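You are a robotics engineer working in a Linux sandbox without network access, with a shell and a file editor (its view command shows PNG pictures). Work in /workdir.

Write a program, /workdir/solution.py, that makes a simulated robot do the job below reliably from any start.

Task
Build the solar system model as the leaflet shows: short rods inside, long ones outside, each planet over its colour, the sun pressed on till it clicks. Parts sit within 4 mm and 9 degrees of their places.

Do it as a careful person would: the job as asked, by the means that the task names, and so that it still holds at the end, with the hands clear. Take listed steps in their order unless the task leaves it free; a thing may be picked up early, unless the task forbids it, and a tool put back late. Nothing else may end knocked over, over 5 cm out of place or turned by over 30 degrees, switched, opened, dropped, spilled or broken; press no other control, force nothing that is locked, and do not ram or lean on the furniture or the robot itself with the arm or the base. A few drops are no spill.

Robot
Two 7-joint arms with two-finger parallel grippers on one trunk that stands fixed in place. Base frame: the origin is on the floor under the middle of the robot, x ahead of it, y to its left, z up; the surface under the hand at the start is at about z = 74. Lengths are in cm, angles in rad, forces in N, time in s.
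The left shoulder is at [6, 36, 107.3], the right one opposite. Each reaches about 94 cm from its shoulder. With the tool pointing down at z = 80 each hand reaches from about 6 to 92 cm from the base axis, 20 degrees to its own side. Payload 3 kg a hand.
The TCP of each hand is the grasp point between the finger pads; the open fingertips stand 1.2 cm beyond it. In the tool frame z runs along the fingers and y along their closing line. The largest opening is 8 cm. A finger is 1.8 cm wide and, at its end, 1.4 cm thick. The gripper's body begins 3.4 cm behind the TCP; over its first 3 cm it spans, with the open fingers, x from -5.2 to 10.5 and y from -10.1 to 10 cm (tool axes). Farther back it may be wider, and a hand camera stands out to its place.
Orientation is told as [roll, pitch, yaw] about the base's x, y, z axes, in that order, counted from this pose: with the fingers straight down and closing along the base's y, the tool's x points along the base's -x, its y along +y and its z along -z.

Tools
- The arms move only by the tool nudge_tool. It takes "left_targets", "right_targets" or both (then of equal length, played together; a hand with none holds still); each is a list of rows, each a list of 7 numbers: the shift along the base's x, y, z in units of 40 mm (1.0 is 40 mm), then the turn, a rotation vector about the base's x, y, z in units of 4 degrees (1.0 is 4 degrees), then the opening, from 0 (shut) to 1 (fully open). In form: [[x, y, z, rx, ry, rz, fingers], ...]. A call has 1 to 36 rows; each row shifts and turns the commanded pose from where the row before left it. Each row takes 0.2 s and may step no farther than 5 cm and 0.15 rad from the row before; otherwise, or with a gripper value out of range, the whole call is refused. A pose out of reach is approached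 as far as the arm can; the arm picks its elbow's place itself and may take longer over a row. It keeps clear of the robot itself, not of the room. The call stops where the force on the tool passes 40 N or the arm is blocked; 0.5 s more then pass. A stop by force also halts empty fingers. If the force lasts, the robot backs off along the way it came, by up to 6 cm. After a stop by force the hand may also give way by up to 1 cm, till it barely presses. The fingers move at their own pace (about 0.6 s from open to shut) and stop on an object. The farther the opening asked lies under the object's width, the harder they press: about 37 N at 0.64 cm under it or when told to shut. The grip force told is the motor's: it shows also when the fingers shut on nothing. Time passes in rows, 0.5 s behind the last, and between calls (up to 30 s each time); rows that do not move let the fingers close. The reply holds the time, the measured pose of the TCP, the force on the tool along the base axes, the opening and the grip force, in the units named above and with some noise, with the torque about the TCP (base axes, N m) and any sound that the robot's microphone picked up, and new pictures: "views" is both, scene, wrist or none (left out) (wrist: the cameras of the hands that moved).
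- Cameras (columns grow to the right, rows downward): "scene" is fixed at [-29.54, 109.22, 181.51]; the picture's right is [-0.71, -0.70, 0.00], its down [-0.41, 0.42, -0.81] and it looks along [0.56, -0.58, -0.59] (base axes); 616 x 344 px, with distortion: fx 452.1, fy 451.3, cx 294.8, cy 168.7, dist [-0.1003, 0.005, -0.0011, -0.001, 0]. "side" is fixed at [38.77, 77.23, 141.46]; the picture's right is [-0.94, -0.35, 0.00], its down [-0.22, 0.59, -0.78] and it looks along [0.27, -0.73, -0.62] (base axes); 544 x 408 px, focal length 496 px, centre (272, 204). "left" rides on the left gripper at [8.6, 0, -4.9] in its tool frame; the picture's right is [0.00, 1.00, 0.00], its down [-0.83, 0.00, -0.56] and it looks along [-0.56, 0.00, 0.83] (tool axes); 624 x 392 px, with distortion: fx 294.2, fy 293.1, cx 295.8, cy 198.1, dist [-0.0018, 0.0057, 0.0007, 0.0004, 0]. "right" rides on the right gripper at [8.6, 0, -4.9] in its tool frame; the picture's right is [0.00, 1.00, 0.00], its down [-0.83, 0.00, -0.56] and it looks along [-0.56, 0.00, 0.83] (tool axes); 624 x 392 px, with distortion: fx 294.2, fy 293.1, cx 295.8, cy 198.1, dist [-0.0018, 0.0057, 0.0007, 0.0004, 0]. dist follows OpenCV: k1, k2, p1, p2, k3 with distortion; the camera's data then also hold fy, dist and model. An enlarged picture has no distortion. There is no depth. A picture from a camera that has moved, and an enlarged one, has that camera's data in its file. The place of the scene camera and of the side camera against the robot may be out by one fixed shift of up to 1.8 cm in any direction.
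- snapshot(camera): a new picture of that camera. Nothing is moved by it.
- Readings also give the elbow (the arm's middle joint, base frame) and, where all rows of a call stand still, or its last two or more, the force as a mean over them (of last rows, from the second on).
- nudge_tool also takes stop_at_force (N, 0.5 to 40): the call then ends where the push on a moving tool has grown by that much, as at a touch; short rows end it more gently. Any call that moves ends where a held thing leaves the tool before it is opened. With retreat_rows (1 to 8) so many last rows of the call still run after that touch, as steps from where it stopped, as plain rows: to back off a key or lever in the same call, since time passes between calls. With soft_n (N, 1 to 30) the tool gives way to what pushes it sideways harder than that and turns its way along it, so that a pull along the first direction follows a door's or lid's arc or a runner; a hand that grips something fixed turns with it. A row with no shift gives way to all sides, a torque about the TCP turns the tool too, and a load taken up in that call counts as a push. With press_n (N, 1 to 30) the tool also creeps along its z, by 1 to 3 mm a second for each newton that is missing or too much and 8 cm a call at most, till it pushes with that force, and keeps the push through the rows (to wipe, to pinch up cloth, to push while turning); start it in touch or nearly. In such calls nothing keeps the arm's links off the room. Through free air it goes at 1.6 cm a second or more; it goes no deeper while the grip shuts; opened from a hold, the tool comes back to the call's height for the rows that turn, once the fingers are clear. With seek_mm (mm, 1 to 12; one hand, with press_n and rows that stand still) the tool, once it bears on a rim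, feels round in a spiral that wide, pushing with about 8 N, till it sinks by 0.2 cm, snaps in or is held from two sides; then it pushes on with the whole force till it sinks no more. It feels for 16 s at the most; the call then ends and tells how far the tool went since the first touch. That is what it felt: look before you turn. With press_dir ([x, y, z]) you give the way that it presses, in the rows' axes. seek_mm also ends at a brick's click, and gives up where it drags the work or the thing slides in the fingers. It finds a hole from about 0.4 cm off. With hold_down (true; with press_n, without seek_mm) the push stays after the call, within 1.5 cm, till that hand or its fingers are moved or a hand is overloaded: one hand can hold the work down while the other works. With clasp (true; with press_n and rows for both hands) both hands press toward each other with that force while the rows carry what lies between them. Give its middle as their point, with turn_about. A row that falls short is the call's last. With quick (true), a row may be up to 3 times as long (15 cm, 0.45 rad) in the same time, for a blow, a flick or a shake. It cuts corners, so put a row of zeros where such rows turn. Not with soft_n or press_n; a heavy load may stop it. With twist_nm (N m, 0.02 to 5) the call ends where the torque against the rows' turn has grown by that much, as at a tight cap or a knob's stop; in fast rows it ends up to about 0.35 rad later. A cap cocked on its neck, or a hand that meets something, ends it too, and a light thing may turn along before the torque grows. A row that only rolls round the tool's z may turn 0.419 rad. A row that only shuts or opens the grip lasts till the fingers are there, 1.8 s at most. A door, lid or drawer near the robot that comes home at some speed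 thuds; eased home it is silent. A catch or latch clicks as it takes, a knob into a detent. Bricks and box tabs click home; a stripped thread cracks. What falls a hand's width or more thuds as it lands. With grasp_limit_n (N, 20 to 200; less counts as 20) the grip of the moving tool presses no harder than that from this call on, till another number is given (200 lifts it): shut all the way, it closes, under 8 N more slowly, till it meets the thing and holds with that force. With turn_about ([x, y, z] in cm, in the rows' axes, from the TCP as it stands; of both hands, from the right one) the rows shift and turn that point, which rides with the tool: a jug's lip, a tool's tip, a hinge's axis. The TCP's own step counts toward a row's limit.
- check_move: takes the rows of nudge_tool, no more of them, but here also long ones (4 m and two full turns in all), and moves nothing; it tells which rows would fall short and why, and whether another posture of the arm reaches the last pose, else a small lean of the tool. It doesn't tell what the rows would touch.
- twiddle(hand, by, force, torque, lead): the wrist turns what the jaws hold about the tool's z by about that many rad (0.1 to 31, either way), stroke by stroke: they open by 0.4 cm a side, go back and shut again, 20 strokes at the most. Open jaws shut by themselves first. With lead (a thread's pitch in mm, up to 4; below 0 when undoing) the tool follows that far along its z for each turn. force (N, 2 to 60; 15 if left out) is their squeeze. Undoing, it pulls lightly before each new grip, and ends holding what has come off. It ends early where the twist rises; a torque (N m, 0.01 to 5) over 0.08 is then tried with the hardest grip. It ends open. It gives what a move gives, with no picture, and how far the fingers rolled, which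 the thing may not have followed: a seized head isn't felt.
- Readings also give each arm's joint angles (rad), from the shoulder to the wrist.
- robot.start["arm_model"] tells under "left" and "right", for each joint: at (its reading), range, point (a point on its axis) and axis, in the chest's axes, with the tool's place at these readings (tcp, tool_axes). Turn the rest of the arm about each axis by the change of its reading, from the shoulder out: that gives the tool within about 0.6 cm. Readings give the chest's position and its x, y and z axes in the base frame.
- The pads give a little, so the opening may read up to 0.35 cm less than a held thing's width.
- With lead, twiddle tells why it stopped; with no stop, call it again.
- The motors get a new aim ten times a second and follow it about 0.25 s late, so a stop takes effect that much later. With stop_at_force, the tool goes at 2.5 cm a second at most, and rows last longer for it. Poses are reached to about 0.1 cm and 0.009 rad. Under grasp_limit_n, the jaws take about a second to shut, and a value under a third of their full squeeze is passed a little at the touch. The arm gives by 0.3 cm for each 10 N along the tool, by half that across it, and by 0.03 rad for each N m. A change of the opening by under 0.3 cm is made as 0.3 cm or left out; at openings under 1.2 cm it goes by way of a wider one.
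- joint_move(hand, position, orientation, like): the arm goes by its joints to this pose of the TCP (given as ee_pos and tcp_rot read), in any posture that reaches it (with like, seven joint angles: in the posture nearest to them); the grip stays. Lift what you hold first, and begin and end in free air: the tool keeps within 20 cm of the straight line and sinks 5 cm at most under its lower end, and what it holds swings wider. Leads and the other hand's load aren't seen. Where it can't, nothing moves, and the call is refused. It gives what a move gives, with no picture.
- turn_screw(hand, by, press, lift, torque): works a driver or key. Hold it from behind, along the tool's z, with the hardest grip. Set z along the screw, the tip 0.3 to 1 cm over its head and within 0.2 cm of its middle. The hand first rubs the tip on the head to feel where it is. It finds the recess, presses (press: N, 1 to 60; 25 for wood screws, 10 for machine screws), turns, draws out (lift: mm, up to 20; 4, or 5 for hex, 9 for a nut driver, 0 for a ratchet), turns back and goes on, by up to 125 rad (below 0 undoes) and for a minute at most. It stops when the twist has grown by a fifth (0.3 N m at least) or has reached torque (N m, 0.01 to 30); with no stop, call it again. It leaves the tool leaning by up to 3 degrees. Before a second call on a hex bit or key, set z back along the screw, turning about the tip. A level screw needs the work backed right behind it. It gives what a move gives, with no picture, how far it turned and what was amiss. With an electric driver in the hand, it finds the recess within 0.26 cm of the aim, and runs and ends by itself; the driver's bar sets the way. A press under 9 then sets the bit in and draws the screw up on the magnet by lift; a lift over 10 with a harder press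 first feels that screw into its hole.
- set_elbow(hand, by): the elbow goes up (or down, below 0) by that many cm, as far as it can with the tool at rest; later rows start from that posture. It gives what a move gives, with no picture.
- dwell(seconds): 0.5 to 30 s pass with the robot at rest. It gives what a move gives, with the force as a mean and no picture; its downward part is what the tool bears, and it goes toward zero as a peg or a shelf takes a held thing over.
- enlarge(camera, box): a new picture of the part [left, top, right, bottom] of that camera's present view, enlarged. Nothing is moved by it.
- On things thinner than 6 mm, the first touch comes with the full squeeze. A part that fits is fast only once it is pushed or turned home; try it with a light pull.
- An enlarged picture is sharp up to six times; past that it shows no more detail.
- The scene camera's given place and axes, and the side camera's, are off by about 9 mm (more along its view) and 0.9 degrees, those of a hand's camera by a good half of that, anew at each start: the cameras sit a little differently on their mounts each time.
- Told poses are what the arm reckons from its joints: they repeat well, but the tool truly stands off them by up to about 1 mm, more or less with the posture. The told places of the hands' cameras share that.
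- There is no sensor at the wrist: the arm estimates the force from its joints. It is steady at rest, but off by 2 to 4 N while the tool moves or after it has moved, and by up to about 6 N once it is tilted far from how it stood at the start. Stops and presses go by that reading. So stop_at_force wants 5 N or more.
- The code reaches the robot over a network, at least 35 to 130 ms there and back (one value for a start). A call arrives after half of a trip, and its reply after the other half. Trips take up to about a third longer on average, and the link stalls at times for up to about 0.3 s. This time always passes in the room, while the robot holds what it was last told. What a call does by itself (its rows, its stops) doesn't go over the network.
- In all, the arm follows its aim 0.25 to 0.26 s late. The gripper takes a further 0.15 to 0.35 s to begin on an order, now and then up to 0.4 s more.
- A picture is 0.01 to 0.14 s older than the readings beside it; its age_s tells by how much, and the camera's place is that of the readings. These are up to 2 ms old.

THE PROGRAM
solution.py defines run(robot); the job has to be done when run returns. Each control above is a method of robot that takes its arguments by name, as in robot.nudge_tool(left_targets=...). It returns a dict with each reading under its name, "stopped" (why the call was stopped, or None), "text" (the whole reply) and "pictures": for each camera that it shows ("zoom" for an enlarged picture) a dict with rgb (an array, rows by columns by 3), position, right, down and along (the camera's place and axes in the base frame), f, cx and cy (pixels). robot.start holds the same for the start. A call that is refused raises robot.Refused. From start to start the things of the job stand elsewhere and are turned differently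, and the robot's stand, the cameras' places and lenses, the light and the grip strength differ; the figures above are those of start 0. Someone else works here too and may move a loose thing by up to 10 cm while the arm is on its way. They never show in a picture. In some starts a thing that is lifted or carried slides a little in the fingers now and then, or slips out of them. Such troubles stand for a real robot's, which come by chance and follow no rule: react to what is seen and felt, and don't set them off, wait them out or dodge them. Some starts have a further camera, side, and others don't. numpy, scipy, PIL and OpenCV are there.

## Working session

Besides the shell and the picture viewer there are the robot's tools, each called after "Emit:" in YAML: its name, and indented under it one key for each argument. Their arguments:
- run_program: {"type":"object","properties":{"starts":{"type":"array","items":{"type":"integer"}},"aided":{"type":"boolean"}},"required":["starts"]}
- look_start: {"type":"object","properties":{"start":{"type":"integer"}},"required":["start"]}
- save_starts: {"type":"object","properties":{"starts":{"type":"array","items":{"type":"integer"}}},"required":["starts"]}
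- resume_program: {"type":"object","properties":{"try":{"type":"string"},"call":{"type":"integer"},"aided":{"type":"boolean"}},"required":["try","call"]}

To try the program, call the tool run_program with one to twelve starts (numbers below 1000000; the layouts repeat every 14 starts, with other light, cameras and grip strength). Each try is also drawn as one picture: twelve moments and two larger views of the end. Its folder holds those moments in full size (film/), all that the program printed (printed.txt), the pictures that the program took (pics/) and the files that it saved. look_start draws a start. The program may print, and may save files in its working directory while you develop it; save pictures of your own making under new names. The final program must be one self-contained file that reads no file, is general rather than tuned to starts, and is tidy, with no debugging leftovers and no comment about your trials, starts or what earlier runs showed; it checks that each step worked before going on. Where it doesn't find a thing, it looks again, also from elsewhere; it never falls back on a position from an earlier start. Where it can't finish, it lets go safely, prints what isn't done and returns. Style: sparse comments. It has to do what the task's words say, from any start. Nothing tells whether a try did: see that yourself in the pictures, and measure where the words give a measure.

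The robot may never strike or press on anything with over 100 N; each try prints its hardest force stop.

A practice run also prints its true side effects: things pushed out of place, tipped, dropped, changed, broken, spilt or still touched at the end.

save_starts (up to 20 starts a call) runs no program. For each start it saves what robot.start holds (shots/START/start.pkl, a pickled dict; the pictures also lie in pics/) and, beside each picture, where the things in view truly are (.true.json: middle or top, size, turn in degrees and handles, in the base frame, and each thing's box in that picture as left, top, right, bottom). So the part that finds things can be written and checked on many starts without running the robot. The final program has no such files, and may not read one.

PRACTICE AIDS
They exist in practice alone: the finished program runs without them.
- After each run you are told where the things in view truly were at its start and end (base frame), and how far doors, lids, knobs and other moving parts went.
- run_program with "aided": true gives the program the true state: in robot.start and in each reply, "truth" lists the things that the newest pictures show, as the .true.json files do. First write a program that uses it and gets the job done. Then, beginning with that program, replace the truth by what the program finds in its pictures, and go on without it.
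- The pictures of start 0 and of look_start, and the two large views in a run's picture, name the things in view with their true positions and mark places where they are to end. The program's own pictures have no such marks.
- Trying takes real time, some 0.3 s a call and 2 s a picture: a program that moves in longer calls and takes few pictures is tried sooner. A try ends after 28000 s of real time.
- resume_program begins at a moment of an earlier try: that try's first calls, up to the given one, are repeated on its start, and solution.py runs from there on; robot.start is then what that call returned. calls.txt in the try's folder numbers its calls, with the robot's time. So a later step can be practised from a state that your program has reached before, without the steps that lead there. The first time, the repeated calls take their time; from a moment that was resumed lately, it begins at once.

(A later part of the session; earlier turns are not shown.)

```bash
cd /workdir && cat src/c_shot.py src/d_fit.py src/e_base.py
```

```text
# ---------------------------------------------------------------- pictures

def told_pose(picture):
    u, _, vt = np.linalg.svd(np.array([picture["right"], picture["down"], picture["along"]], float).T)
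    return np.array(picture["position"], float), u @ vt


class Shot:
    """A hand camera's picture without distortion, with the tool's pose and the corrected camera pose."""

    def __init__(self, arm, picture, tool=None):
        self.fx, self.cx, self.cy = picture["f"], picture["cx"], picture["cy"]
        self.fy = picture.get("fy", self.fx)
        self.mount, self.width, self.mat, self.slopes = arm.mount, arm.width, arm.mat, None
        self.grain = np.sqrt(self.fx / arm.lens["f"])
        if tool is None:
            pos, rot = told_pose(picture)
            rot = rot @ self.mount[1].T
            tool = pos - rot @ self.mount[0], rot
            rgb = np.ascontiguousarray(picture["rgb"], np.float32)
            if picture.get("dist") is not None:
                lens = np.array([[self.fx, 0, self.cx], [0, self.fy, self.cy], [0, 0, 1]])
                maps = cv2.initUndistortRectifyMap(lens, np.array(picture["dist"], float), None, lens,
                                                   rgb.shape[1::-1], cv2.CV_32FC1)
                rgb = cv2.remap(rgb, *maps, cv2.INTER_CUBIC, borderMode=cv2.BORDER_REPLICATE)
            self.rgb = rgb
            self.soft = cv2.GaussianBlur(rgb, (0, 0), 0.8 * self.grain)
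        self.tool = tool
        self.correct(arm.fix)

    def correct(self, fix):
        pos, rot = self.tool
        self.fix = fix
        self.pos = pos + rot @ (self.mount[0] + fix[:3])
        self.rot = rot @ self.mount[1] @ turn(fix[3:])
        return self

    def to_tool(self, points):
        return (points - self.tool[0]) @ self.tool[1]

    def from_tool(self, points):
        return self.tool[0] + points @ self.tool[1].T

    def local(self, points):
        return (points - self.pos) @ self.rot

    def project(self, points):
        p = self.local(points)
        depth = np.maximum(p[..., 2], 0.1)
        return np.stack([self.cx + self.fx * p[..., 0] / depth, self.cy + self.fy * p[..., 1] / depth], -1)

    def ray(self, uv):
        x, y = (uv[..., 0] - self.cx) / self.fx, (uv[..., 1] - self.cy) / self.fy
        return unit(np.stack([x, y, np.ones_like(x)], -1) @ self.rot.T)

    def on_level(self, uv, z):
        ray = self.ray(uv)
        return self.pos + ray * ((z - self.pos[2]) / np.minimum(ray[..., 2:], -1e-3))

    def inside(self, uv, border=2):
        rows, cols = self.rgb.shape[:2]
        return (uv[..., 0] > border) & (uv[..., 0] < cols - 1 - border) & (uv[..., 1] > border) & (uv[..., 1] < rows - 1 - border)

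    def pixels(self, uv, image=None):
        image = self.soft if image is None else image
        flat = np.asarray(uv, np.float32).reshape(-1, 2)
        padded = np.r_[flat, np.zeros((-len(flat) % 1024, 2), np.float32)].reshape(-1, 1024, 2)
        values = cv2.remap(image, padded, None, cv2.INTER_LINEAR, borderMode=cv2.BORDER_REPLICATE)
        return values.reshape((-1,) + image.shape[2:])[:len(flat)].reshape(uv.shape[:-1] + image.shape[2:])

    def colours(self, points, image=None):
        return self.pixels(self.project(points), image)


# ---------------------------------------------------------------- fitting shapes to edges

def any_edge(profile):
    return dist(profile[:, 2:], profile[:, :-2]) / (0.012 * profile[:, 1:-1].sum(-1) + 2.0)


def dark_edge(profile):
    grey = np.log(np.maximum(profile.sum(-1), 0) + 30)
    return 13 * np.maximum(grey[:, 2:] - grey[:, :-2], 0)


def line_on_navy(profile):
    grey = profile.sum(-1)
    side = np.pad(grey, ((0, 0), (5, 5)), mode="edge")
    navy = np.median(profile[..., 2] - 1.02 * profile[..., 0], axis=1) > 0
    return (np.maximum(grey - np.maximum(side[:, :-10], side[:, 10:]), 0) * navy[:, None])[:, 1:-1] / 5


@dataclass
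class Edge:
    """Points on an outline, the outline's direction there and the way out of the shape."""
    points: np.ndarray
    along: np.ndarray
    outward: np.ndarray
    response: object = any_edge
    in_front: bool = False


# The outlines take one pose or an array of them.

def circle(centre, radius, n, axis=UP):
    out = around(axis + 0 * centre, n)
    return Edge(centre[..., None, :] + radius * out, np.cross(axis[..., None, :], out), out)


def ball_outline(shot, centre, radius, n=48):
    way = centre - shot.pos
    near = np.minimum((radius / dist(way)) ** 2, 0.9)[..., None]
    return circle(centre - near * way, radius * np.sqrt(1 - near[..., None]), n, unit(way))


def rod_outline(shot, foot, axis, begin, length, n=12):
    """The sides of a rod from begin cm over its foot on, its top, and its foot's end if that lies bare."""
    foot, axis = (v[..., None, :] for v in np.broadcast_arrays(foot, axis))
    way = foot - shot.pos
    way = way - axis * (way * axis).sum(-1, keepdims=True)
    near = np.minimum((ROD_R / np.maximum(dist(way), 1e-6)) ** 2, 1)[..., None]
    side = unit(np.cross(axis, way))
    out = np.repeat([1, -1], n)[:, None] * side
    t = np.tile(np.linspace(begin + 0.15, length - 0.15, n), 2)[:, None]
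    edges = [Edge(foot + t * axis - near * way + ROD_R * np.sqrt(1 - near) * out, axis + 0 * out, out)]
    for t, sign in ((length - 0.07, 1), (0.07, -1))[:1 if begin else 2]:
        end = foot + t * axis
        facing = sign * ((shot.pos - end) * axis).sum(-1, keepdims=True) > 0
        a = np.linspace(0.15, np.pi - 0.15, n)[:, None]
        a = np.where(facing, 2 * a, -a)
        out = np.cos(a) * side + np.sin(a) * unit(way)
        edges.append(Edge(end + ROD_R * out, np.cross(axis, out), out))
    return edges


def holder_outline(foot, n=24):
    return [circle(foot + HOLDER_H * UP, radius, k) for radius, k in ((HOLDER_R - 0.02, n), (RIM_R - 0.02, n // 2))]


def hidden(shot, points, balls=()):
    """Whether the camera's own fingers or one of the balls (x, y, z, r) lie before the points."""
    eye = shot.to_tool(shot.pos)
    way = shot.to_tool(points) - eye
    way = np.where(np.abs(way) < 1e-6, 1e-6, way)
    covered = np.zeros(points.shape[:-1], bool)
    middles, halves, _ = gripper_boxes(shot.width)
    for middle, half in zip(middles[6:], halves[6:] + 0.08):
        a, b = (middle - half - eye) / way, (middle + half - eye) / way
        near, far = np.minimum(a, b).max(-1), np.maximum(a, b).min(-1)
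        covered |= (near < far) & (near < 1) & (far > 0)
    if len(balls):
        reach = balls[:, :3] - shot.pos
        along = unit(points - shot.pos) @ reach.T
        covered |= ((dist(reach) ** 2 - along ** 2 < balls[:, 3] ** 2) & (along > 0)
                    & (along < dist(points, shot.pos)[..., None])).any(-1)
    return covered


def agreement(shot, edges):
    """How well the picture's edges run along the outline, from -1 to 1."""
    if shot.slopes is None:
        logs = cv2.GaussianBlur(np.log(np.maximum(shot.soft, 0) + 20), (0, 0), 0.5 * shot.grain) * shot.grain
        gx, gy = (cv2.Sobel(logs, -1, *order, scale=1 / 8) for order in ((1, 0), (0, 1)))
        xx, yy, xy = (gx * gx).sum(-1), (gy * gy).sum(-1), (gx * gy).sum(-1)
        shot.slopes = np.stack([yy - xx, -2 * xy], -1) / (xx + yy + 0.018 ** 2)[..., None]
    points, along = (np.concatenate([getattr(e, name) for e in edges], -2) for name in ("points", "along"))
    uv = shot.project(points)
    tx, ty = np.moveaxis(unit(shot.project(points + 0.02 * along) - uv), -1, 0)
    slopes, seen = shot.pixels(uv, shot.slopes), shot.inside(uv)
    value = slopes[..., 0] * (tx * tx - ty * ty) + 2 * slopes[..., 1] * tx * ty
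    return (value * seen).sum(-1) / np.maximum(seen.sum(-1), 0.7 * seen.shape[-1])


def trace(shot, edge, span, balls):
    """Seeks the picture's edge across the outline. Gives places, normals, weights and what is in view."""
    uv = shot.project(edge.points)
    tangent = unit(shot.project(edge.points + 0.01 * edge.along) - uv)
    normal = tangent[:, ::-1] * [1, -1]
    normal *= np.sign(((shot.project(edge.points + 0.01 * edge.outward) - uv) * normal).sum(-1, keepdims=True))
    steps = np.arange(-span - 3, span + 3.01, 0.5)
    line = uv[:, None] + shot.grain * steps[:, None] * normal[:, None]
    strength = edge.response(sum(shot.pixels(line + k * shot.grain * tangent[:, None]) for k in (-1, 0, 1)) / 3)
    steps = steps[1:-1]
    k = (strength * np.exp(-0.7 * (steps / span) ** 2) * (np.abs(steps) <= span)).argmax(1).clip(1, len(steps) - 2)
    a, b, c = (strength[np.arange(len(k)), k + j] for j in (-1, 0, 1))
    seen = shot.inside(uv, 3) & (edge.in_front or ~hidden(shot, edge.points, balls))
    peak = (b >= a) & (b >= c) & seen
    offset = steps[k] + 0.25 * (a - c) / np.minimum(a - 2 * b + c, -1e-6) * peak
    return uv + shot.grain * offset[:, None] * normal, normal / shot.grain, peak * np.clip(b - 0.5, 0, 1), seen


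def fit_edges(shots, outline, start, spread, spans, balls=()):
    """Fits x so that the edges outline(x, shot) lie on the pictures' edges. Gives x and the share that then does."""
    x, start, share = np.array(start, float), np.array(start, float), 0.0
    for span in spans:
        marks = [[np.concatenate(part) for part in zip(*(trace(shot, e, span, balls) for e in outline(x, shot)))]
                 for shot in shots]
        weight, seen = (np.concatenate([mark[i] for mark in marks]) for i in (2, 3))

        def misses(y):
            points = [np.concatenate([e.points for e in outline(y, shot)]) for shot in shots]
            return np.concatenate([((shot.project(p) - mark[0]) * mark[1]).sum(-1)
                                   for shot, p, mark in zip(shots, points, marks)])

        def cost(y):
            miss = misses(y) / max(0.25 * span, 0.5)
            return np.r_[np.sign(miss) * np.sqrt(weight * np.log1p(miss ** 2)), (y - start) / spread]

        x = least_squares(cost, x, x_scale=spread, max_nfev=10, ftol=1e-4).x
        share = (weight * (np.abs(misses(x)) < max(0.8, 0.4 * span))).sum() / max(seen.sum(), 16)
    return x, share


# ---------------------------------------------------------------- the camera's mount, from the finger pads

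def pad_outline(shot):
    front, top, heel, back = 0.88, 1.05, -0.45, shot.width / 2 + 0.88
    inner, t = shot.width / 2 + 0.15, np.linspace(0.08, 0.92, 12)[:, None]
    points, along, outward = [], [], []
    for mirror in np.array([[1, 1, 1], [1, -1, 1]]):
        for a, b, out in np.array([((front, back, heel), (front, back, top), (0, 1, 0)),
                                   ((front, back - 0.06, heel), (-front, back - 0.06, heel), (0, 1, 0)),
                                   ((front, inner, top), (front, back, top), (0, 0, 1)),
                                   ((-front, inner, heel + 0.05), (-front, back - 0.1, heel + 0.05), (-1, 0, 0))]) * mirror:
            points.append(a + t * (b - a))
            along.append(0 * t + unit(b - a))
            outward.append(0 * t + out)
    points, along, outward = (np.concatenate(part) @ shot.tool[1].T for part in (points, along, outward))
    return Edge(shot.tool[0] + points, along, outward, dark_edge, True)


def mount_from_pads(shot):
    pads = pad_outline(shot.correct(np.zeros(6)))
    shifts = grid(*[np.arange(-1.5, 1.51, 0.1)] * 3)
    grey = np.log(np.maximum(shot.soft.sum(-1), 0) + 30)
    moved, out = pads.points[::2] - (shifts @ shot.tool[1].T)[:, None], 0.1 * pads.outward[::2]
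    contrast = shot.colours(moved + out, grey) - shot.colours(moved - out, grey)
    start = np.r_[shifts[contrast.clip(-0.3, 0.9).mean(1).argmax()], 0, 0, 0]
    return fit_edges([shot], lambda x, s: [pad_outline(s.correct(x))], start, [0.5] * 3 + [0.006] * 3, (4, 2.5, 1.5))[0]


# ---------------------------------------------------------------- the base: x, y, z of its plate, and its turn

def sockets(base):
    a = SOCKET_TURNS + base[3]
    return base[:3] + np.c_[ORBITS * np.cos(a), ORBITS * np.sin(a), 0 * a]


def with_base(point, old, new):
    """Where a point of the base lies if the base is at new instead of old."""
    return new[:3] + about(2, new[3] - old[3]) @ (point - old[:3])


def base_balls(base):
    return np.concatenate([chain(base[:3], base[:3] + (POST_H + PIN_H - 0.6) * UP, POST_R)]
                          + [chain(s + 0.3 * UP, s + (SOCKET_H - 0.5) * UP, SOCKET_R + 0.05) for s in sockets(base)])


def base_outline(base):
    out, few = ring(72), np.tile(ring(16), (8, 1))
    lines = base[:3] + ((ORBITS - 0.025)[:, None, None] * out).reshape(-1, 3)
    out = np.tile(out, (8, 1))
    return [Edge(lines, np.cross(UP, out), out, line_on_navy),
            Edge(np.repeat(sockets(base), 16, 0) + SPOT_R * few, np.cross(UP, few), few)]


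def fit_base(shot, base, balls=(), spans=(4, 2, 1.5)):
    balls = np.r_[base_balls(base), np.reshape(balls, (-1, 4))]
    return fit_edges([shot], lambda x, s: base_outline(x), base, [0.5, 0.5, 0.4, 0.02], spans, balls)


def find_base(shot, level):
    """Finds the navy disc, then its orbit lines, then the turn of its coloured spots."""
    blue = np.clip(8 * np.log((shot.soft[..., 2] + 5) / (shot.soft[..., 0] + 5)) - 0.5, -1, 1)

    def mean(image, points):
        uv = shot.project(points)
        return (shot.pixels(uv, image) * shot.inside(uv)).mean(-1)

    around = np.arange(-30, 30.1, 0.6)
    centres = grid(shot.pos[0] + around, shot.pos[1] + around, [level])[:, None]
    centre = centres[(2 * mean(blue, centres + np.r_[ring(40) * 14.2, ring(20) * 9.5])
                      - mean(blue, centres + ring(40) * 16.5)).argmax(), 0]
    grey = shot.soft.sum(-1)
    ridge = np.clip(grey - cv2.GaussianBlur(grey, (0, 0), 2.0), -8, 8) * (blue > 0)
    lines = (ORBITS[:, None, None] * ring(24)).reshape(-1, 3)
    slide = (centre - shot.pos) / (centre - shot.pos)[2]
    steps = grid(*[np.arange(-1.6, 1.61, 0.12)] * 2, np.arange(-2.5, 2.51, 0.5))
    centres = (centre + steps * [1, 1, 0] + steps[:, 2:] * slide)[:, None]
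    centre = centres[mean(ridge, centres + lines).argmax(), 0]
    bases = [np.r_[centre, a] for a in np.radians(np.arange(-180, 180))]
    spots = np.array([(sockets(b)[:, None] + np.r_[1.05 * ring(8), 0.6 * ring(8) + SOCKET_H * UP]).reshape(-1, 3) for b in bases])
    navy = np.median(shot.colours(centre + 10.7 * ring(60)), 0)
    marked = np.minimum(dist(np.log((shot.soft + 15) / (navy + 15))), 0.6)
    return fit_base(shot, bases[mean(marked, spots).argmax()])


def calibrate(shots, bases):
    """The camera's true place on its hand: the pads fix it near by, the level plate fixes its tilt."""
    def outline(x, shot):
        k = 6 + 4 * shots.index(shot)
        return [pad_outline(shot.correct(x[:6]))] + base_outline(x[k:k + 4])

    start = np.r_[shots[0].fix, np.ravel(bases)]
    spread = np.r_[[0.5] * 3, [0.01] * 3, [1, 1, 1, 0.03] * len(shots)]
    x, _ = fit_edges(shots, outline, start, spread, (2.5, 1.5, 1.5), base_balls(bases[0]))
    return x[:6], x[6:].reshape(-1, 4)
```

```bash
cd /workdir && cat src/f_parts.py src/g_find.py src/h_close.py
```

```text
# ---------------------------------------------------------------- the parts and the table

@dataclass(eq=False)
class Part:
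    """A rod or a ball. Its foot (lower end, or the flat with the hole) lies drop cm from its middle, against axis."""
    name: str
    radius: float
    drop: float
    tint: tuple = None
    depth: float = SOCKET_H
    pos: np.ndarray = None
    axis: np.ndarray = None
    spot: object = None
    inspected: bool = False
    true_axis: bool = True

    @property
    def is_rod(self):
        return self.tint is None

    @property
    def foot(self):
        return self.pos - self.drop * self.axis

    @property
    def width(self):
        return 2 * (RING_R if self.name == "Saturn" else self.radius)

    @property
    def tilt(self):
        return angle(self.axis, UP)

    @property
    def grip(self):
        """How far up the axis from the middle the fingers take it."""
        return self.drop - 0.7 if self.is_rod else -RING_DROP if self.name == "Saturn" else 0.0

    def balls(self, pos=None, axis=None):
        pos, axis = (self.pos, self.axis) if pos is None else (pos, axis)
        if self.is_rod:
            return chain(pos - (self.drop - 0.3) * axis, pos + (self.drop - 0.3) * axis, ROD_R + 0.05)
        body = np.r_[pos, self.radius][None]
        if self.name == "Saturn":
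            return np.r_[body, np.c_[circle(pos - RING_DROP * axis, RING_R - 0.45, 20, axis).points, np.full(20, 0.5)]]
        return body


@dataclass(eq=False)
class Spot:
    """Where a part can rest: a socket, holder, rod or pin with its top's middle, or a flat place."""
    kind: str
    top: np.ndarray
    index: int = None

    @property
    def on_base(self):
        return self.kind in ("socket", "rod", "pin")

    def nests(self, part):
        """A ball lies in the mouth of a socket or holder at any tilt."""
        return self.kind in ("socket", "holder") and not part.is_rod

    def depth(self, part):
        return 0.0 if self.nests(part) else {"socket": SOCKET_H, "holder": HOLDER_H, "flat": 0.0}.get(self.kind, part.depth)

    def seat(self, part):
        """The part's middle when it rests here."""
        return self.top + UP * (np.sqrt(part.radius ** 2 - RIM_R ** 2) if self.nests(part) else part.drop - self.depth(part))


BANDED = ("Jupiter", "Saturn", "Uranus", "Neptune")


def kit():
    """The sun and the planets. A tint is log(red/green), log(blue/green) and log(green), each against the mat's."""
    return [Part("the sun", 2.9, 2.7, (0.3, -0.85, -0.15), PIN_H),
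            Part("Mercury", 1.1, 0.8, (-0.19, 0.32, -0.3), 1.2), Part("Venus", 1.45, 1.25, (-0.08, -0.33, 0.13), 1.7),
            Part("Earth", 1.6, 1.4, (-0.87, 0.58, -0.17), 1.8), Part("Mars", 1.25, 1.05, (0.7, 0.1, -0.95), 1.4),
            Part("Jupiter", 2.6, 2.4, (0.055, 0.0, -0.15), 1.8), Part("Saturn", 2.0, 1.8, (-0.08, -0.01, 0.15), 1.8),
            Part("Uranus", 1.85, 1.65, (-0.85, 0.33, 0.04), 1.8), Part("Neptune", 1.75, 1.55, (-0.48, 1.18, -0.8), 1.8)]


def tint_of(rgb):
    r, g, b = np.moveaxis(np.log(np.maximum(rgb, 0) + 10), -1, 0)
    return np.stack([r - g, b - g, g], -1)


def mat_tint(shot, base):
    points = base[:3] - BASE_H * UP + np.r_[ring(90) * (BASE_R + 3), ring(90) * (BASE_R + 6)]
    tints = tint_of(shot.colours(points[shot.inside(shot.project(points))]))
    warmth = tints[:, 0] - tints[:, 1]
    return np.median(tints[warmth > np.percentile(warmth, 85) - 0.12], 0)


class Table:
    """What is known of the work place."""
    STEP = 0.2

    def __init__(self, base, shots):
        self.base, self.parts, self.holders, self.pegs = base, [], [], np.zeros((0, 4))
        self.pin = Spot("pin", base[:3] + (POST_H + PIN_H) * UP)
        self.sockets = [Spot("socket", foot + SOCKET_H * UP, k) for k, foot in enumerate(sockets(base))]
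        self.rods = [Spot("rod", foot + (SHORT if k < 4 else LONG) * UP, k) for k, foot in enumerate(sockets(base))]
        self.level = base[2] - BASE_H - MAT_H
        self.corner = base[:2] - [32, 66]
        self.shape = (int(52 / self.STEP), int(132 / self.STEP))
        self.cells = self.corner + self.STEP * grid(*map(np.arange, self.shape))
        points = np.c_[self.cells, np.full(len(self.cells), self.level + MAT_H)]
        votes = 10.0 * (dist(self.cells, base[:2]) < BASE_R + 1)
        for shot in shots:
            off = dist(tint_of(shot.colours(points))[:, :2], shot.mat[:2])
            votes += np.where(off < 0.17, 1, -1) * (shot.inside(shot.project(points)) & ~hidden(shot, points))
        mat, box = (votes > 0).astype(np.uint8).reshape(self.shape), np.ones((41, 41), np.uint8)
        self.mat = cv2.morphologyEx(cv2.morphologyEx(mat, cv2.MORPH_CLOSE, box), cv2.MORPH_OPEN, box)

    def ground(self, points):
        cell = np.clip(np.round((points[..., :2] - self.corner) / self.STEP).astype(int), 0, np.subtract(self.shape, 1))
        return np.where(dist(points[..., :2], self.base[:2]) < BASE_R, self.base[2],
                        self.level + MAT_H * self.mat[cell[..., 0], cell[..., 1]])

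    def balls(self, without=None):
        """All that stands on the table, as balls."""
        holders = [chain(h.top - 0.9 * UP, h.top - 1.5 * UP, HOLDER_R + 0.15) for h in self.holders]
        parts = [p.balls() for p in self.parts if p is not without and p.pos is not None]
        return np.concatenate([base_balls(self.base), self.pegs] + holders + parts)

    def part_at(self, spot):
        return next((p for p in self.parts if p.spot is spot), None)

    def move_base(self, base):
        for spot in [self.pin] + self.sockets + self.rods:
            spot.top = with_base(spot.top, self.base, base)
        for part in self.parts:
            if part.spot and part.spot.on_base:
                part.pos = part.spot.seat(part)
        self.base = base

    def flat_spots(self, part, near, count):
        """Free places well inside the mat or the plate, the nearest first."""
        cells = grid(*(c + np.arange(0, n * self.STEP, 1.5) for c, n in zip(self.corner, self.shape)))
        ground = self.ground(cells)
        even = (self.ground(cells[:, None] + 3.0 * ring(12)[:, :2]) == ground[:, None]).all(1)
        points = np.c_[cells, ground][even & (ground > self.level) & (cells[:, 0] < self.base[0] + 6)]
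        balls = self.balls(part)
        free = (dist(points[:, None, :2], balls[:, :2]) - balls[:, 3]).min(1) - part.width / 2
        cost = dist(points[:, :2], near[:2]) + 60 / np.maximum(free, 0.01) + 1e3 * (free < 1.5)
        spots = []
        while len(spots) < count and cost.min() < 1e3:
            spots.append(Spot("flat", points[cost.argmin()]))
            cost += 1e3 * (dist(points, spots[-1].top) < 6)
        return spots


# ---------------------------------------------------------------- finding things on the table

def tint_match(shot, part, centres):
    """From 0 to 1. The worst third of the face does not count on a small ball, since its hole may show."""
    way = centres - shot.pos
    face = np.concatenate([k * around(way, 8) for k in (0.35, 0.6, 0.78)], 1)
    colours = shot.colours(centres[:, None] + part.radius * face)

    def misfit(rgb):
        off = tint_of(rgb) - shot.mat - part.tint
        return (dist(off[..., :2]) / (0.05 + 0.16 * dist(part.tint[:2]))) ** 2 + (off[..., 2] / 0.35) ** 2

    best = misfit(colours.mean(1))
    if part.radius < 1.8:
        best = np.minimum(best, np.sort(misfit(colours), 1)[:, :12].mean(1) + 0.5)
    return np.exp(-0.25 * best)


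def ball_score(shot, part, centres):
    rim = tint_of(shot.colours(centres[:, None] + 0.75 * part.radius * ring(3)))[..., :2] - shot.mat[:2]
    likely = dist(rim, part.tint[:2]).min(1) < 0.15 + 0.4 * dist(part.tint[:2])
    score = np.zeros(len(centres))
    if likely.any():
        score[likely] = tint_match(shot, part, centres[likely])
    likely = score > 0.3
    if likely.any():
        score[likely] *= agreement(shot, [ball_outline(shot, centres[likely], part.radius, 20)])
    return score * likely


def woody(shot, points):
    return np.exp(-(dist(tint_of(shot.colours(points).mean(-2))[..., :2], shot.mat[:2]) / 0.2) ** 4)


def holder_score(shot, feet):
    return agreement(shot, holder_outline(feet, 14)) * woody(shot, feet[:, None] + HOLDER_H * UP + 0.8 * ring(6))


def peg_score(shot, feet):
    top = feet + PEG_H * UP
    glint = np.log(shot.colours(top).sum(-1) + 30) - np.log(shot.colours(circle(top, 0.6, 8).points).sum(-1).mean(-1) + 30)
    return agreement(shot, [circle(top, 0.36, 8)]) * woody(shot, top[:, None]) * (glint > 0.03)


def peaks(table, shots, height, score, allowed, count=1, apart=2.0):
    """The best places on the table for score(shot, points), as a mean over the pictures that show them."""
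    points = np.c_[table.cells, table.ground(table.cells) + height]
    total, weight = np.zeros(len(points)), np.full(len(points), 0.12)
    for shot in shots:
        steep = -unit(points - shot.pos)[:, 2]
        index = np.flatnonzero(allowed & (steep > 0.7) & shot.inside(shot.project(points), 10))
        index = index[~hidden(shot, points[index])]
        if len(index):
            value = np.zeros(len(points), np.float32)
            value[index] = score(shot, points[index])
            total[index] += steep[index] ** 3 * cv2.dilate(value.reshape(table.shape), np.ones((3, 3))).ravel()[index]
            weight[index] += steep[index] ** 3
    total = cv2.GaussianBlur((total / weight).reshape(table.shape), (0, 0), 0.7).ravel()
    found = []
    for _ in range(count):
        best = total.argmax()
        found.append((total[best], points[best]))
        total = total * (dist(table.cells, table.cells[best]) > apart)
    return found


def standing_rod(shots, foot, held_in):
    """The length of the rod that stands at foot (0 for none), and how well it shows."""
    feet = foot + grid(span_of(0.3, 0.1), span_of(0.3, 0.1), [0])
    ends = foot + np.outer([0, SHORT, LONG], UP)
    scores = []
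    for shot in shots:
        if shot.inside(shot.project(ends), 6).all() and not hidden(shot, ends).any() and angle(shot.pos - foot, UP) < 45:
            holder = agreement(shot, holder_outline(feet)) if held_in else np.zeros(1)
            scores.append([(holder + agreement(shot, rod_outline(shot, feet, UP, length - 3.0, length, 8))).max() - holder.max()
                           for length in (SHORT, LONG)])
    short, long = np.mean(scores or [[0, 0]], 0)
    return (LONG, long) if long > max(0.3, 0.7 * short) else (SHORT, short) if short > 0.2 else (0, 0.0)


# ---------------------------------------------------------------- measuring one thing from near by

def measure_ball(shot, part, guess, normal, reach, slack):
    """Seeks the ball within reach in a plane through guess, and slack off it. Gives its middle and a score."""
    way = unit(guess - shot.pos)
    steps = grid(span_of(reach, 0.06), span_of(reach, 0.06), [-slack, 0, slack])
    centres = guess + steps[:, :2] @ np.array(across(normal)) + steps[:, 2:] * way
    score = agreement(shot, [ball_outline(shot, centres, part.radius, 32)]) - 0.03 * (steps[:, 2] != 0)
    centre, frame = centres[score.argmax()], np.array([*across(way), way])
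    x, _ = fit_edges([shot], lambda x, s: [ball_outline(s, centre + x @ frame, part.radius)], np.zeros(3),
                     [0.2, 0.2, slack / 6], (2.5, 1.5))
    centre = centre + x @ frame
    return centre, score.max() * min(2 * tint_match(shot, part, centre[None])[0], 1)


def hole_of(shot, part, centre):
    """The way from the ball's middle to its hole, if that shows: a dark disc in a pale rim."""
    ways = globe(int(1500 * part.radius ** 2))
    ways = ways[(ways * unit(shot.pos - centre - part.drop * ways)).sum(-1) > 0.4]
    mouth, out = (centre + part.drop * ways)[:, None], around(ways, 12)
    grey = np.log(np.maximum(shot.soft.sum(-1), 0) + 30)
    bore = shot.colours(mouth - 0.1 * ways[:, None] + 0.25 * out, grey)
    rim = mouth + (0.72 if part.name == "the sun" else 0.6) * out
    pale = dist(tint_of(shot.colours(rim).mean(1))[:, :2] - shot.mat[:2], (-0.1, 0.15))
    score = np.percentile(shot.colours(rim, grey), 20, axis=1) - np.percentile(bore, 80, axis=1) - np.maximum(pale - 0.15, 0)
    return ways[score.argmax()], score.max()


def bands_of(shot, part, centre):
    """The axis of a banded ball (either way round), if its bands show clearly."""
    ways = globe(12000)
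    points = centre + part.radius * ways
    keep = ((ways * unit(shot.pos - points)).sum(-1) > 0.55) & shot.inside(shot.project(points), 6) & ~hidden(shot, points)
    ways, points = ways[keep], points[keep]
    logs = np.log(np.maximum(shot.soft, 0) + 20)
    size = shot.fx * part.radius / dist(centre, shot.pos)
    detail = (cv2.GaussianBlur(logs, (0, 0), size / 80) - cv2.GaussianBlur(logs, (0, 0), size / 25)).sum(-1)
    along = sum((shot.colours(points + 0.02 * a, detail) - shot.colours(points - 0.02 * a, detail))[:, None] * np.cross(ways, a)
                for a in across(ways))
    weight = np.minimum(dist(along) / np.percentile(dist(along), 75), 1) ** 2
    along, trust = unit(along), weight
    for _ in range(6):
        axis = np.linalg.eigh((along * trust[:, None]).T @ along)[1][:, 0]
        trust = weight / (1 + (along @ axis / 0.15) ** 2)
    return axis, trust.sum() / weight.sum()


def axis_of(shot, part, centre, believed):
    """The ball's axis as far as the picture tells it, else None."""
    hole, contrast = hole_of(shot, part, centre)
    axis = -hole if contrast > 0.35 else None
    if part.name in BANDED:
        pole, share = bands_of(shot, part, centre)
        if share > 0.5:
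            facing = pole @ unit(shot.pos - centre)
            hint = axis if axis is not None else facing * pole if abs(facing) > 0.7 else believed
            axis = pole if pole @ hint > 0 else -pole
    return axis


def measure_rod(shot, part, top, axis, begin, moves, spread):
    """Tries the rod at each move (a shift of its top, then a change of its axis), and refines the best one."""
    length = 2 * part.drop
    tops, axes = top + moves[:, :3], unit(axis + moves[:, 3:])
    score = agreement(shot, rod_outline(shot, tops - length * axes, axes, begin, length))
    k = score.argmax()

    def pose(x):
        move = moves[k] + x @ spread
        new = unit(axis + move[3:])
        return top + move[:3] - length * new, new

    x, _ = fit_edges([shot], lambda x, s: rod_outline(s, *pose(x), begin, length, 16), np.zeros(len(spread)),
                     np.ones(len(spread)), (2.5, 1.5))
    foot, axis = pose(x)
    return foot + part.drop * axis, axis, score[k]
```

```bash
cd /workdir && cat src/i_plan.py; cat dv.py mont.py
```

```text
# ---------------------------------------------------------------- choosing a hand and how it leans

HEADINGS, LEANS = grid(np.arange(-180, 180, 7.5), np.arange(-35, 56, 5.0)).T
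ATTITUDES = attitude(HEADINGS, LEANS)
LOOK_HEIGHT = 4.5


def clearance(table, pos, rot, width, balls):
    """For each pose, the gripper's least distance from the balls, the ground and the leaflet behind the base."""
    rim = np.c_[table.base[:3] - 0.9 * UP + (BASE_R - 0.8) * ring(72), np.full(72, 0.9)]
    balls = np.r_[balls, rim]
    balls = balls[dist(balls[:, None, :3], pos[::4]).min(1) < 20]
    local = (balls[:, :3] - pos[:, None]) @ rot
    gap = (gripper_gap(local, width) - balls[:, 3]).min(1, initial=9)
    own = gripper_points(width, 3)
    points = pos[:, None] + own @ rot.transpose(0, 2, 1)
    over = points[..., 2] - table.ground(points) + np.where(own[:, 2] > -2.3, 2.0, -0.2)
    before = table.base[0] + BASE_R + 2 + 0.3 * (points[..., 2] - table.level) - points[..., 0]
    return np.minimum(gap, np.minimum(over, before).min(1))


def tips_lift(table, pos, rot, width, floor=-np.inf):
    """How much higher the tool has to be for its fingertips to stay off the ground."""
    tips = grid([-0.85, 0.85], np.outer([-1, 1], [width / 2 - 0.8, width / 2 + 1.4]).ravel(), [1.17])
    tips = pos[..., None, :] + tips @ np.swapaxes(rot, -1, -2)
    return np.maximum(np.maximum(table.ground(tips), floor) + 0.15 - tips[..., 2], 0).max(-1)


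def nest_floor(part, middle):
    return -np.inf if part.is_rod else middle[2] - part.radius + 0.1


@dataclass
class Plan:
    cost: float
    arm: Arm
    part: Part
    spot: Spot
    take: np.ndarray
    leave: np.ndarray
    early: float


class Planner:
    """Weighs the attitudes of each hand for taking a part and for leaving it at a spot."""

    def __init__(self, table, arms, shunned):
        self.table, self.arms, self.shunned, self.known = table, arms, shunned, {}

    def costs(self, arm, part, point, floor, opening, rise):
        """The cost of each attitude with the pads at point, for a hand that comes straight down."""
        key = (arm.side, part, opening, *np.round(point, 2))
            pos = point - ATTITUDES @ POCKET
            lift = tips_lift(self.table, pos, ATTITUDES, opening, floor)
            pos = pos + lift[:, None] * UP
            cost = arm.strain(pos, ATTITUDES) + 4 * lift ** 2 + np.where(lift > (1.0 if part.is_rod else 0.8), np.inf, 0)
            ok = np.isfinite(cost)
            if ok.any():
                balls = self.table.balls(part)
                others = balls[dist(balls[:, :2], point[:2]) > 0.45]
                wrist = arm.posture(pos[ok], ATTITUDES[ok])[2]
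                gap = (dist(wrist[:, None], balls[:, :3]) - balls[:, 3]).min(1) - 7
                for height in np.linspace(0, rise, 4):
                    gap = np.minimum(gap, clearance(self.table, pos[ok] + height * UP, ATTITUDES[ok], opening, others))
                cost[ok] += np.where(gap > 0.2, 2.5 / np.maximum(gap, 0.2) ** 1.3, np.inf)
            self.known[key] = cost + ((LEANS - 25) / 35) ** 2

    def take_costs(self, arm, part, pos, axis):
        cost = self.costs(arm, part, pos + part.grip * axis, nest_floor(part, pos), part.width + 1.3, LOOK_HEIGHT).copy()
        if part.is_rod or part.name == "Saturn":
            cost[np.abs(ATTITUDES[:, :, 1] @ axis) > 0.08] = np.inf
        if part.is_rod:
            cost[ATTITUDES[:, :, 2] @ axis > -0.25] = np.inf
        for side, place, rot in self.shunned:
            if side == arm.side and dist(place, pos) < 1:
                cost += 6 * (np.einsum("nij,ij->n", ATTITUDES, rot) > 2.8)
        return cost

    def leave_costs(self, arm, part, spot):
        """Also how far over its seat the part is let go: a crowded place is left early, once the part is guided."""
        seat, depth = spot.seat(part), spot.depth(part)
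        choices = np.array([0.15, depth - 0.6] if depth > 1 and spot.kind != "pin" else [0.0])
        cost = np.array([self.costs(arm, part, seat + (part.grip + early) * UP, nest_floor(part, seat), part.width + 0.6,
                                    LOOK_HEIGHT) + 1.5 * (early > 0.2) for early in choices])
        return cost.min(0), choices[cost.argmin(0)]

    def plans(self, part, spot, pos=None, axis=None):
        """The best plan of each hand for each lean, from where the part is or from the pose given."""
        holding = [arm for arm in self.arms if arm.held is part and pos is None]
        pos, axis = (part.pos, part.axis) if pos is None else (pos, axis)
        found = []
        for arm in holding or self.arms:
            if max(dist(pos, arm.shoulder), dist(spot.top, arm.shoulder)) > 96:
                continue
            takes, take, leans = ((arm.rot[None], np.zeros(1), np.zeros(1)) if holding
                                  else (ATTITUDES, self.take_costs(arm, part, pos, axis), LEANS))
            leave, early = self.leave_costs(arm, part, spot)
            i, j = np.flatnonzero(np.isfinite(take)), np.flatnonzero(np.isfinite(leave))
            tilt = np.degrees(np.arccos(np.clip((axis @ takes[i]) @ ATTITUDES[j, 2].T, -1, 1)))
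            rim = np.degrees(np.arccos(min(part.drop / part.radius, 1)))
            if spot.nests(part):
                least = 68 if part.name == "Saturn" else rim + np.degrees(np.arcsin(RIM_R / part.radius)) + 6
                most = 180 if holding else angle(axis, UP) - 20
                extra = np.where((tilt > least) & (tilt < most), np.maximum(tilt - 60, 0) / 5, np.inf)
            else:
                extra = np.where(tilt < (0.5 * rim if spot.kind == "flat" else 9 if holding else 4.5), tilt / 2.5, np.inf)
            swung = angle(takes[i, None, :, 1], ATTITUDES[j, :, 1])
            total = take[i, None] + leave[j] + extra + (swung / 150) ** 2 + dist(pos, spot.top) / 12
            for lean in np.unique(leans[i]) if len(j) else ():
                rows = np.flatnonzero(leans[i] == lean)
                row, col = np.unravel_index(total[rows].argmin(), (len(rows), len(j)))
                found.append(Plan(total[rows[row], col], arm, part, spot, takes[i[rows[row]]], ATTITUDES[j[col]], early[j[col]]))
        return [plan for plan in found if np.isfinite(plan.cost)]

    def stations(self, part, near, flat):
        if flat:
            return self.table.flat_spots(part, near, 5)
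        free = [s for s in self.table.holders + self.table.sockets if self.table.part_at(s) in (None, part)]
        return sorted(free, key=lambda s: dist(s.top, near))[:5]

    def next_moves(self, parts, goal):
        """Moves that bring one of the parts to the goal, or on its way there; the best first."""
        moves = [m for p in parts if p.is_rod or p.true_axis for m in self.plans(p, goal)]
        if min((m.cost for m in moves), default=np.inf) > 20:
            part = min(parts, key=lambda p: dist(p.pos, goal.top) + p.tilt)
            middle = np.r_[self.table.base[0] - 12, 0.3 * self.table.base[1], self.table.base[2]]
            flat = not part.is_rod
            spots = self.stations(part, middle, flat) + ([] if part.true_axis else self.stations(part, part.pos, flat))
            for spot in spots:
                if spot is not goal and not (part.true_axis and dist(spot.seat(part), part.pos) < 1):
                    first = self.plans(part, spot)
                    then = min((m.cost for m in self.plans(part, goal, spot.seat(part), UP)), default=40) if first else 0
                    moves += [replace(m, cost=m.cost + then + 3) for m in first if then < 40 or not part.true_axis]
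            if flat and not part.true_axis:
                moves += [replace(m, cost=m.cost + 45) for s in self.stations(part, part.pos, False) for m in self.plans(part, s)]
        return sorted(moves, key=lambda m: m.cost)
import numpy as np, pickle, cv2
from scipy.spatial.transform import Rotation as Rot
from scipy.optimize import least_squares
from scipy.ndimage import map_coordinates, gaussian_filter
np.set_printoptions(precision=3,suppress=True,linewidth=150)
R0=np.diag([-1.,1,-1])
def rpy2R(r): return Rot.from_euler('xyz',r).as_matrix()@R0
def load(f): return pickle.load(open(f,'rb'))
def camRt(p):
    R=np.array([p['right'],p['down'],p['along']]).T; u,_,vt=np.linalg.svd(R); return u@vt,np.array(p['position'],float)
def proj(p,X,d=None):
    R,t=camRt(p)
    if d is not None: t=t+R@d[:3]; R=R@Rot.from_rotvec(d[3:]).as_matrix()
    c=(np.asarray(X,float)-t)@R; x=c[...,0]/c[...,2]; y=c[...,1]/c[...,2]
    if 'dist' in p:
        k1,k2,p1,p2,k3=p['dist']; r=x*x+y*y; s=1+k1*r+k2*r*r+k3*r**3
        x,y=x*s+2*p1*x*y+p2*(r+2*x*x),y*s+p1*(r+2*y*y)+2*p2*x*y
    return np.stack([p['cx']+p['f']*x,p['cy']+p.get('fy',p['f'])*y],-1)
def samp(im,uv): 
    return cv2.remap(im,uv[...,0].astype('f4'),uv[...,1].astype('f4'),cv2.INTER_LINEAR)
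def shots(f):
    import core
    D,T=load(f); out={}
    for h,S in D.items():
        out[h]=[]
        for d in S:
            s=core.Shot.__new__(core.Shot); s.__dict__.update(d); s.rgb=s.rgb.astype('f4'); s.grain=d.get('grain',1.); s.slopes=None; s.soft=cv2.GaussianBlur(s.rgb,(0,0),.8*s.grain); out[h].append(s)
    return out,T
def mont(ims,cols,f='/tmp/m.png'):
    h=max(i.shape[0] for i in ims);w=max(i.shape[1] for i in ims); W=np.zeros((h*((len(ims)+cols-1)//cols),w*cols,3),'u1')
    for k,i in enumerate(ims): W[h*(k//cols):h*(k//cols)+i.shape[0],w*(k%cols):w*(k%cols)+i.shape[1]]=np.clip(i if i.ndim==3 else i[...,None],0,255)
    cv2.imwrite(f,W[...,::-1])
class FakeRobot:
    def __init__(s,start): s.start=start
def start_shots(n):
    import core,json
    d=load(f'/workdir/shots/{n}/start.pkl'); out={}
    for h in('left','right'):
        a=core.Arm(FakeRobot(d),h); a.lens=d['pictures'][h]; p,r=core.told_pose(a.lens); a.mount=(a.rot.T@(p-a.pos),a.rot.T@r)
        out[h]=(a,core.Shot(a,a.lens))
    T={}
    for c in d['pictures']:
        for t in json.load(open(f'/workdir/shots/{n}/pics/000_{c}.true.json'))['things']: T[(t['name'],tuple(t['centre']))]=t
    return out,list(T.values())
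def draw(s,curves,box=None,k=3,col=(255,0,255)):
    r,c=s.rgb.shape[:2]; x0,y0,x1,y1=box or (0,0,c,r)
    im=cv2.resize(np.clip(s.rgb[y0:y1,x0:x1],0,255).astype('u1'),None,fx=k,fy=k,interpolation=cv2.INTER_CUBIC)
    for X in curves:
        for u in (s.project(np.reshape(X,(-1,3)))-[x0,y0]+.5)*k-.5:
            if 0<=u[0]<im.shape[1]-1 and 0<=u[1]<im.shape[0]-1: im[int(u[1]+.5),int(u[0]+.5)]=col
    return im
import sys
from PIL import Image
d=sys.argv[1]; cols=int(sys.argv[2]); names=sys.argv[3:]
ims=[Image.open(f'{d}/{n}.png' if not n.endswith('.png') else n) for n in names]
w=max(i.size[0] for i in ims);h=max(i.size[1] for i in ims)
W=Image.new('RGB',(w*cols,h*((len(ims)+cols-1)//cols)))
for i,m in enumerate(ims): W.paste(m,(w*(i%cols),h*(i//cols)))
W.save('/tmp/m.png')
```

View /workdir/start0/pics/000_side.png

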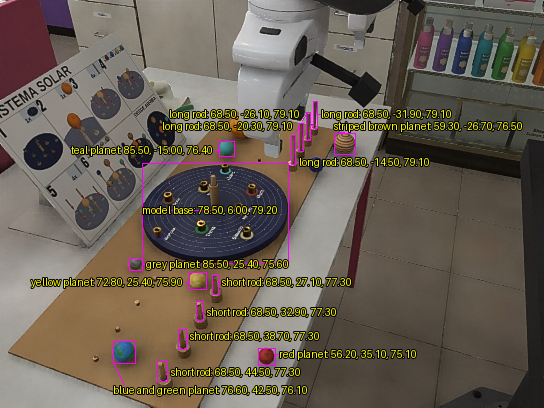

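```bash
cd /workdir && cat t_j.py; ls runs; cat runs/013*/printed.txt | head -40
```

```text
def run(robot):
  out=[]
  for h,sg in(('right',1),('left',-1)):
    a=Arm(robot,h); a.unwind(); out.append(f'{a.pos} {a.joints}')
    def go(x,y,z,hd,l):
        r=a.move([x,y*sg,z],attitude(hd*sg,l),4); st,q,wr=a.posture(a.pos,a.rot)
        out.append(f'{x,y,z,hd,l} q={a.joints.round(2).tolist()} el={r[h+"_elbow"][2]:.0f} mine {q[0].round(2).tolist()} st={st[0]:.1f} {r["stopped"]}')
    for p in((65,-48,95,-10,34),(73,-36,95,0,34),(64,-22,95,10,34),(72,-10,95,15,34),(64,0,95,25,34),(78,-25,93,0,34),(78,6,93,30,25),(70,0,93,90,30),(70,0,93,170,-10),(62,-30,90,-90,30),(62,-30,90,0,-30),(54,-30,86,0,25),(68,-50,96,-12,25))[:13 if sg>0 else 7]: go(*p)
    r=robot.set_elbow(hand=h,by=15); a.read(r); out.append(f'elbow {a.joints} {r[h+"_elbow"]} {a.pos} {r["time_s"]}')
    a.unwind(); out.append(f'{a.pos} {a.joints}')
  open('log.txt','w').write('\n'.join(out))
002_start0
003_start0
005_start5
006_start0
007_start0
008_start0
009_start11
009_start5
010_start11
010_start21
010_start27
010_start6
011_start0
012_start0
013_start10
```

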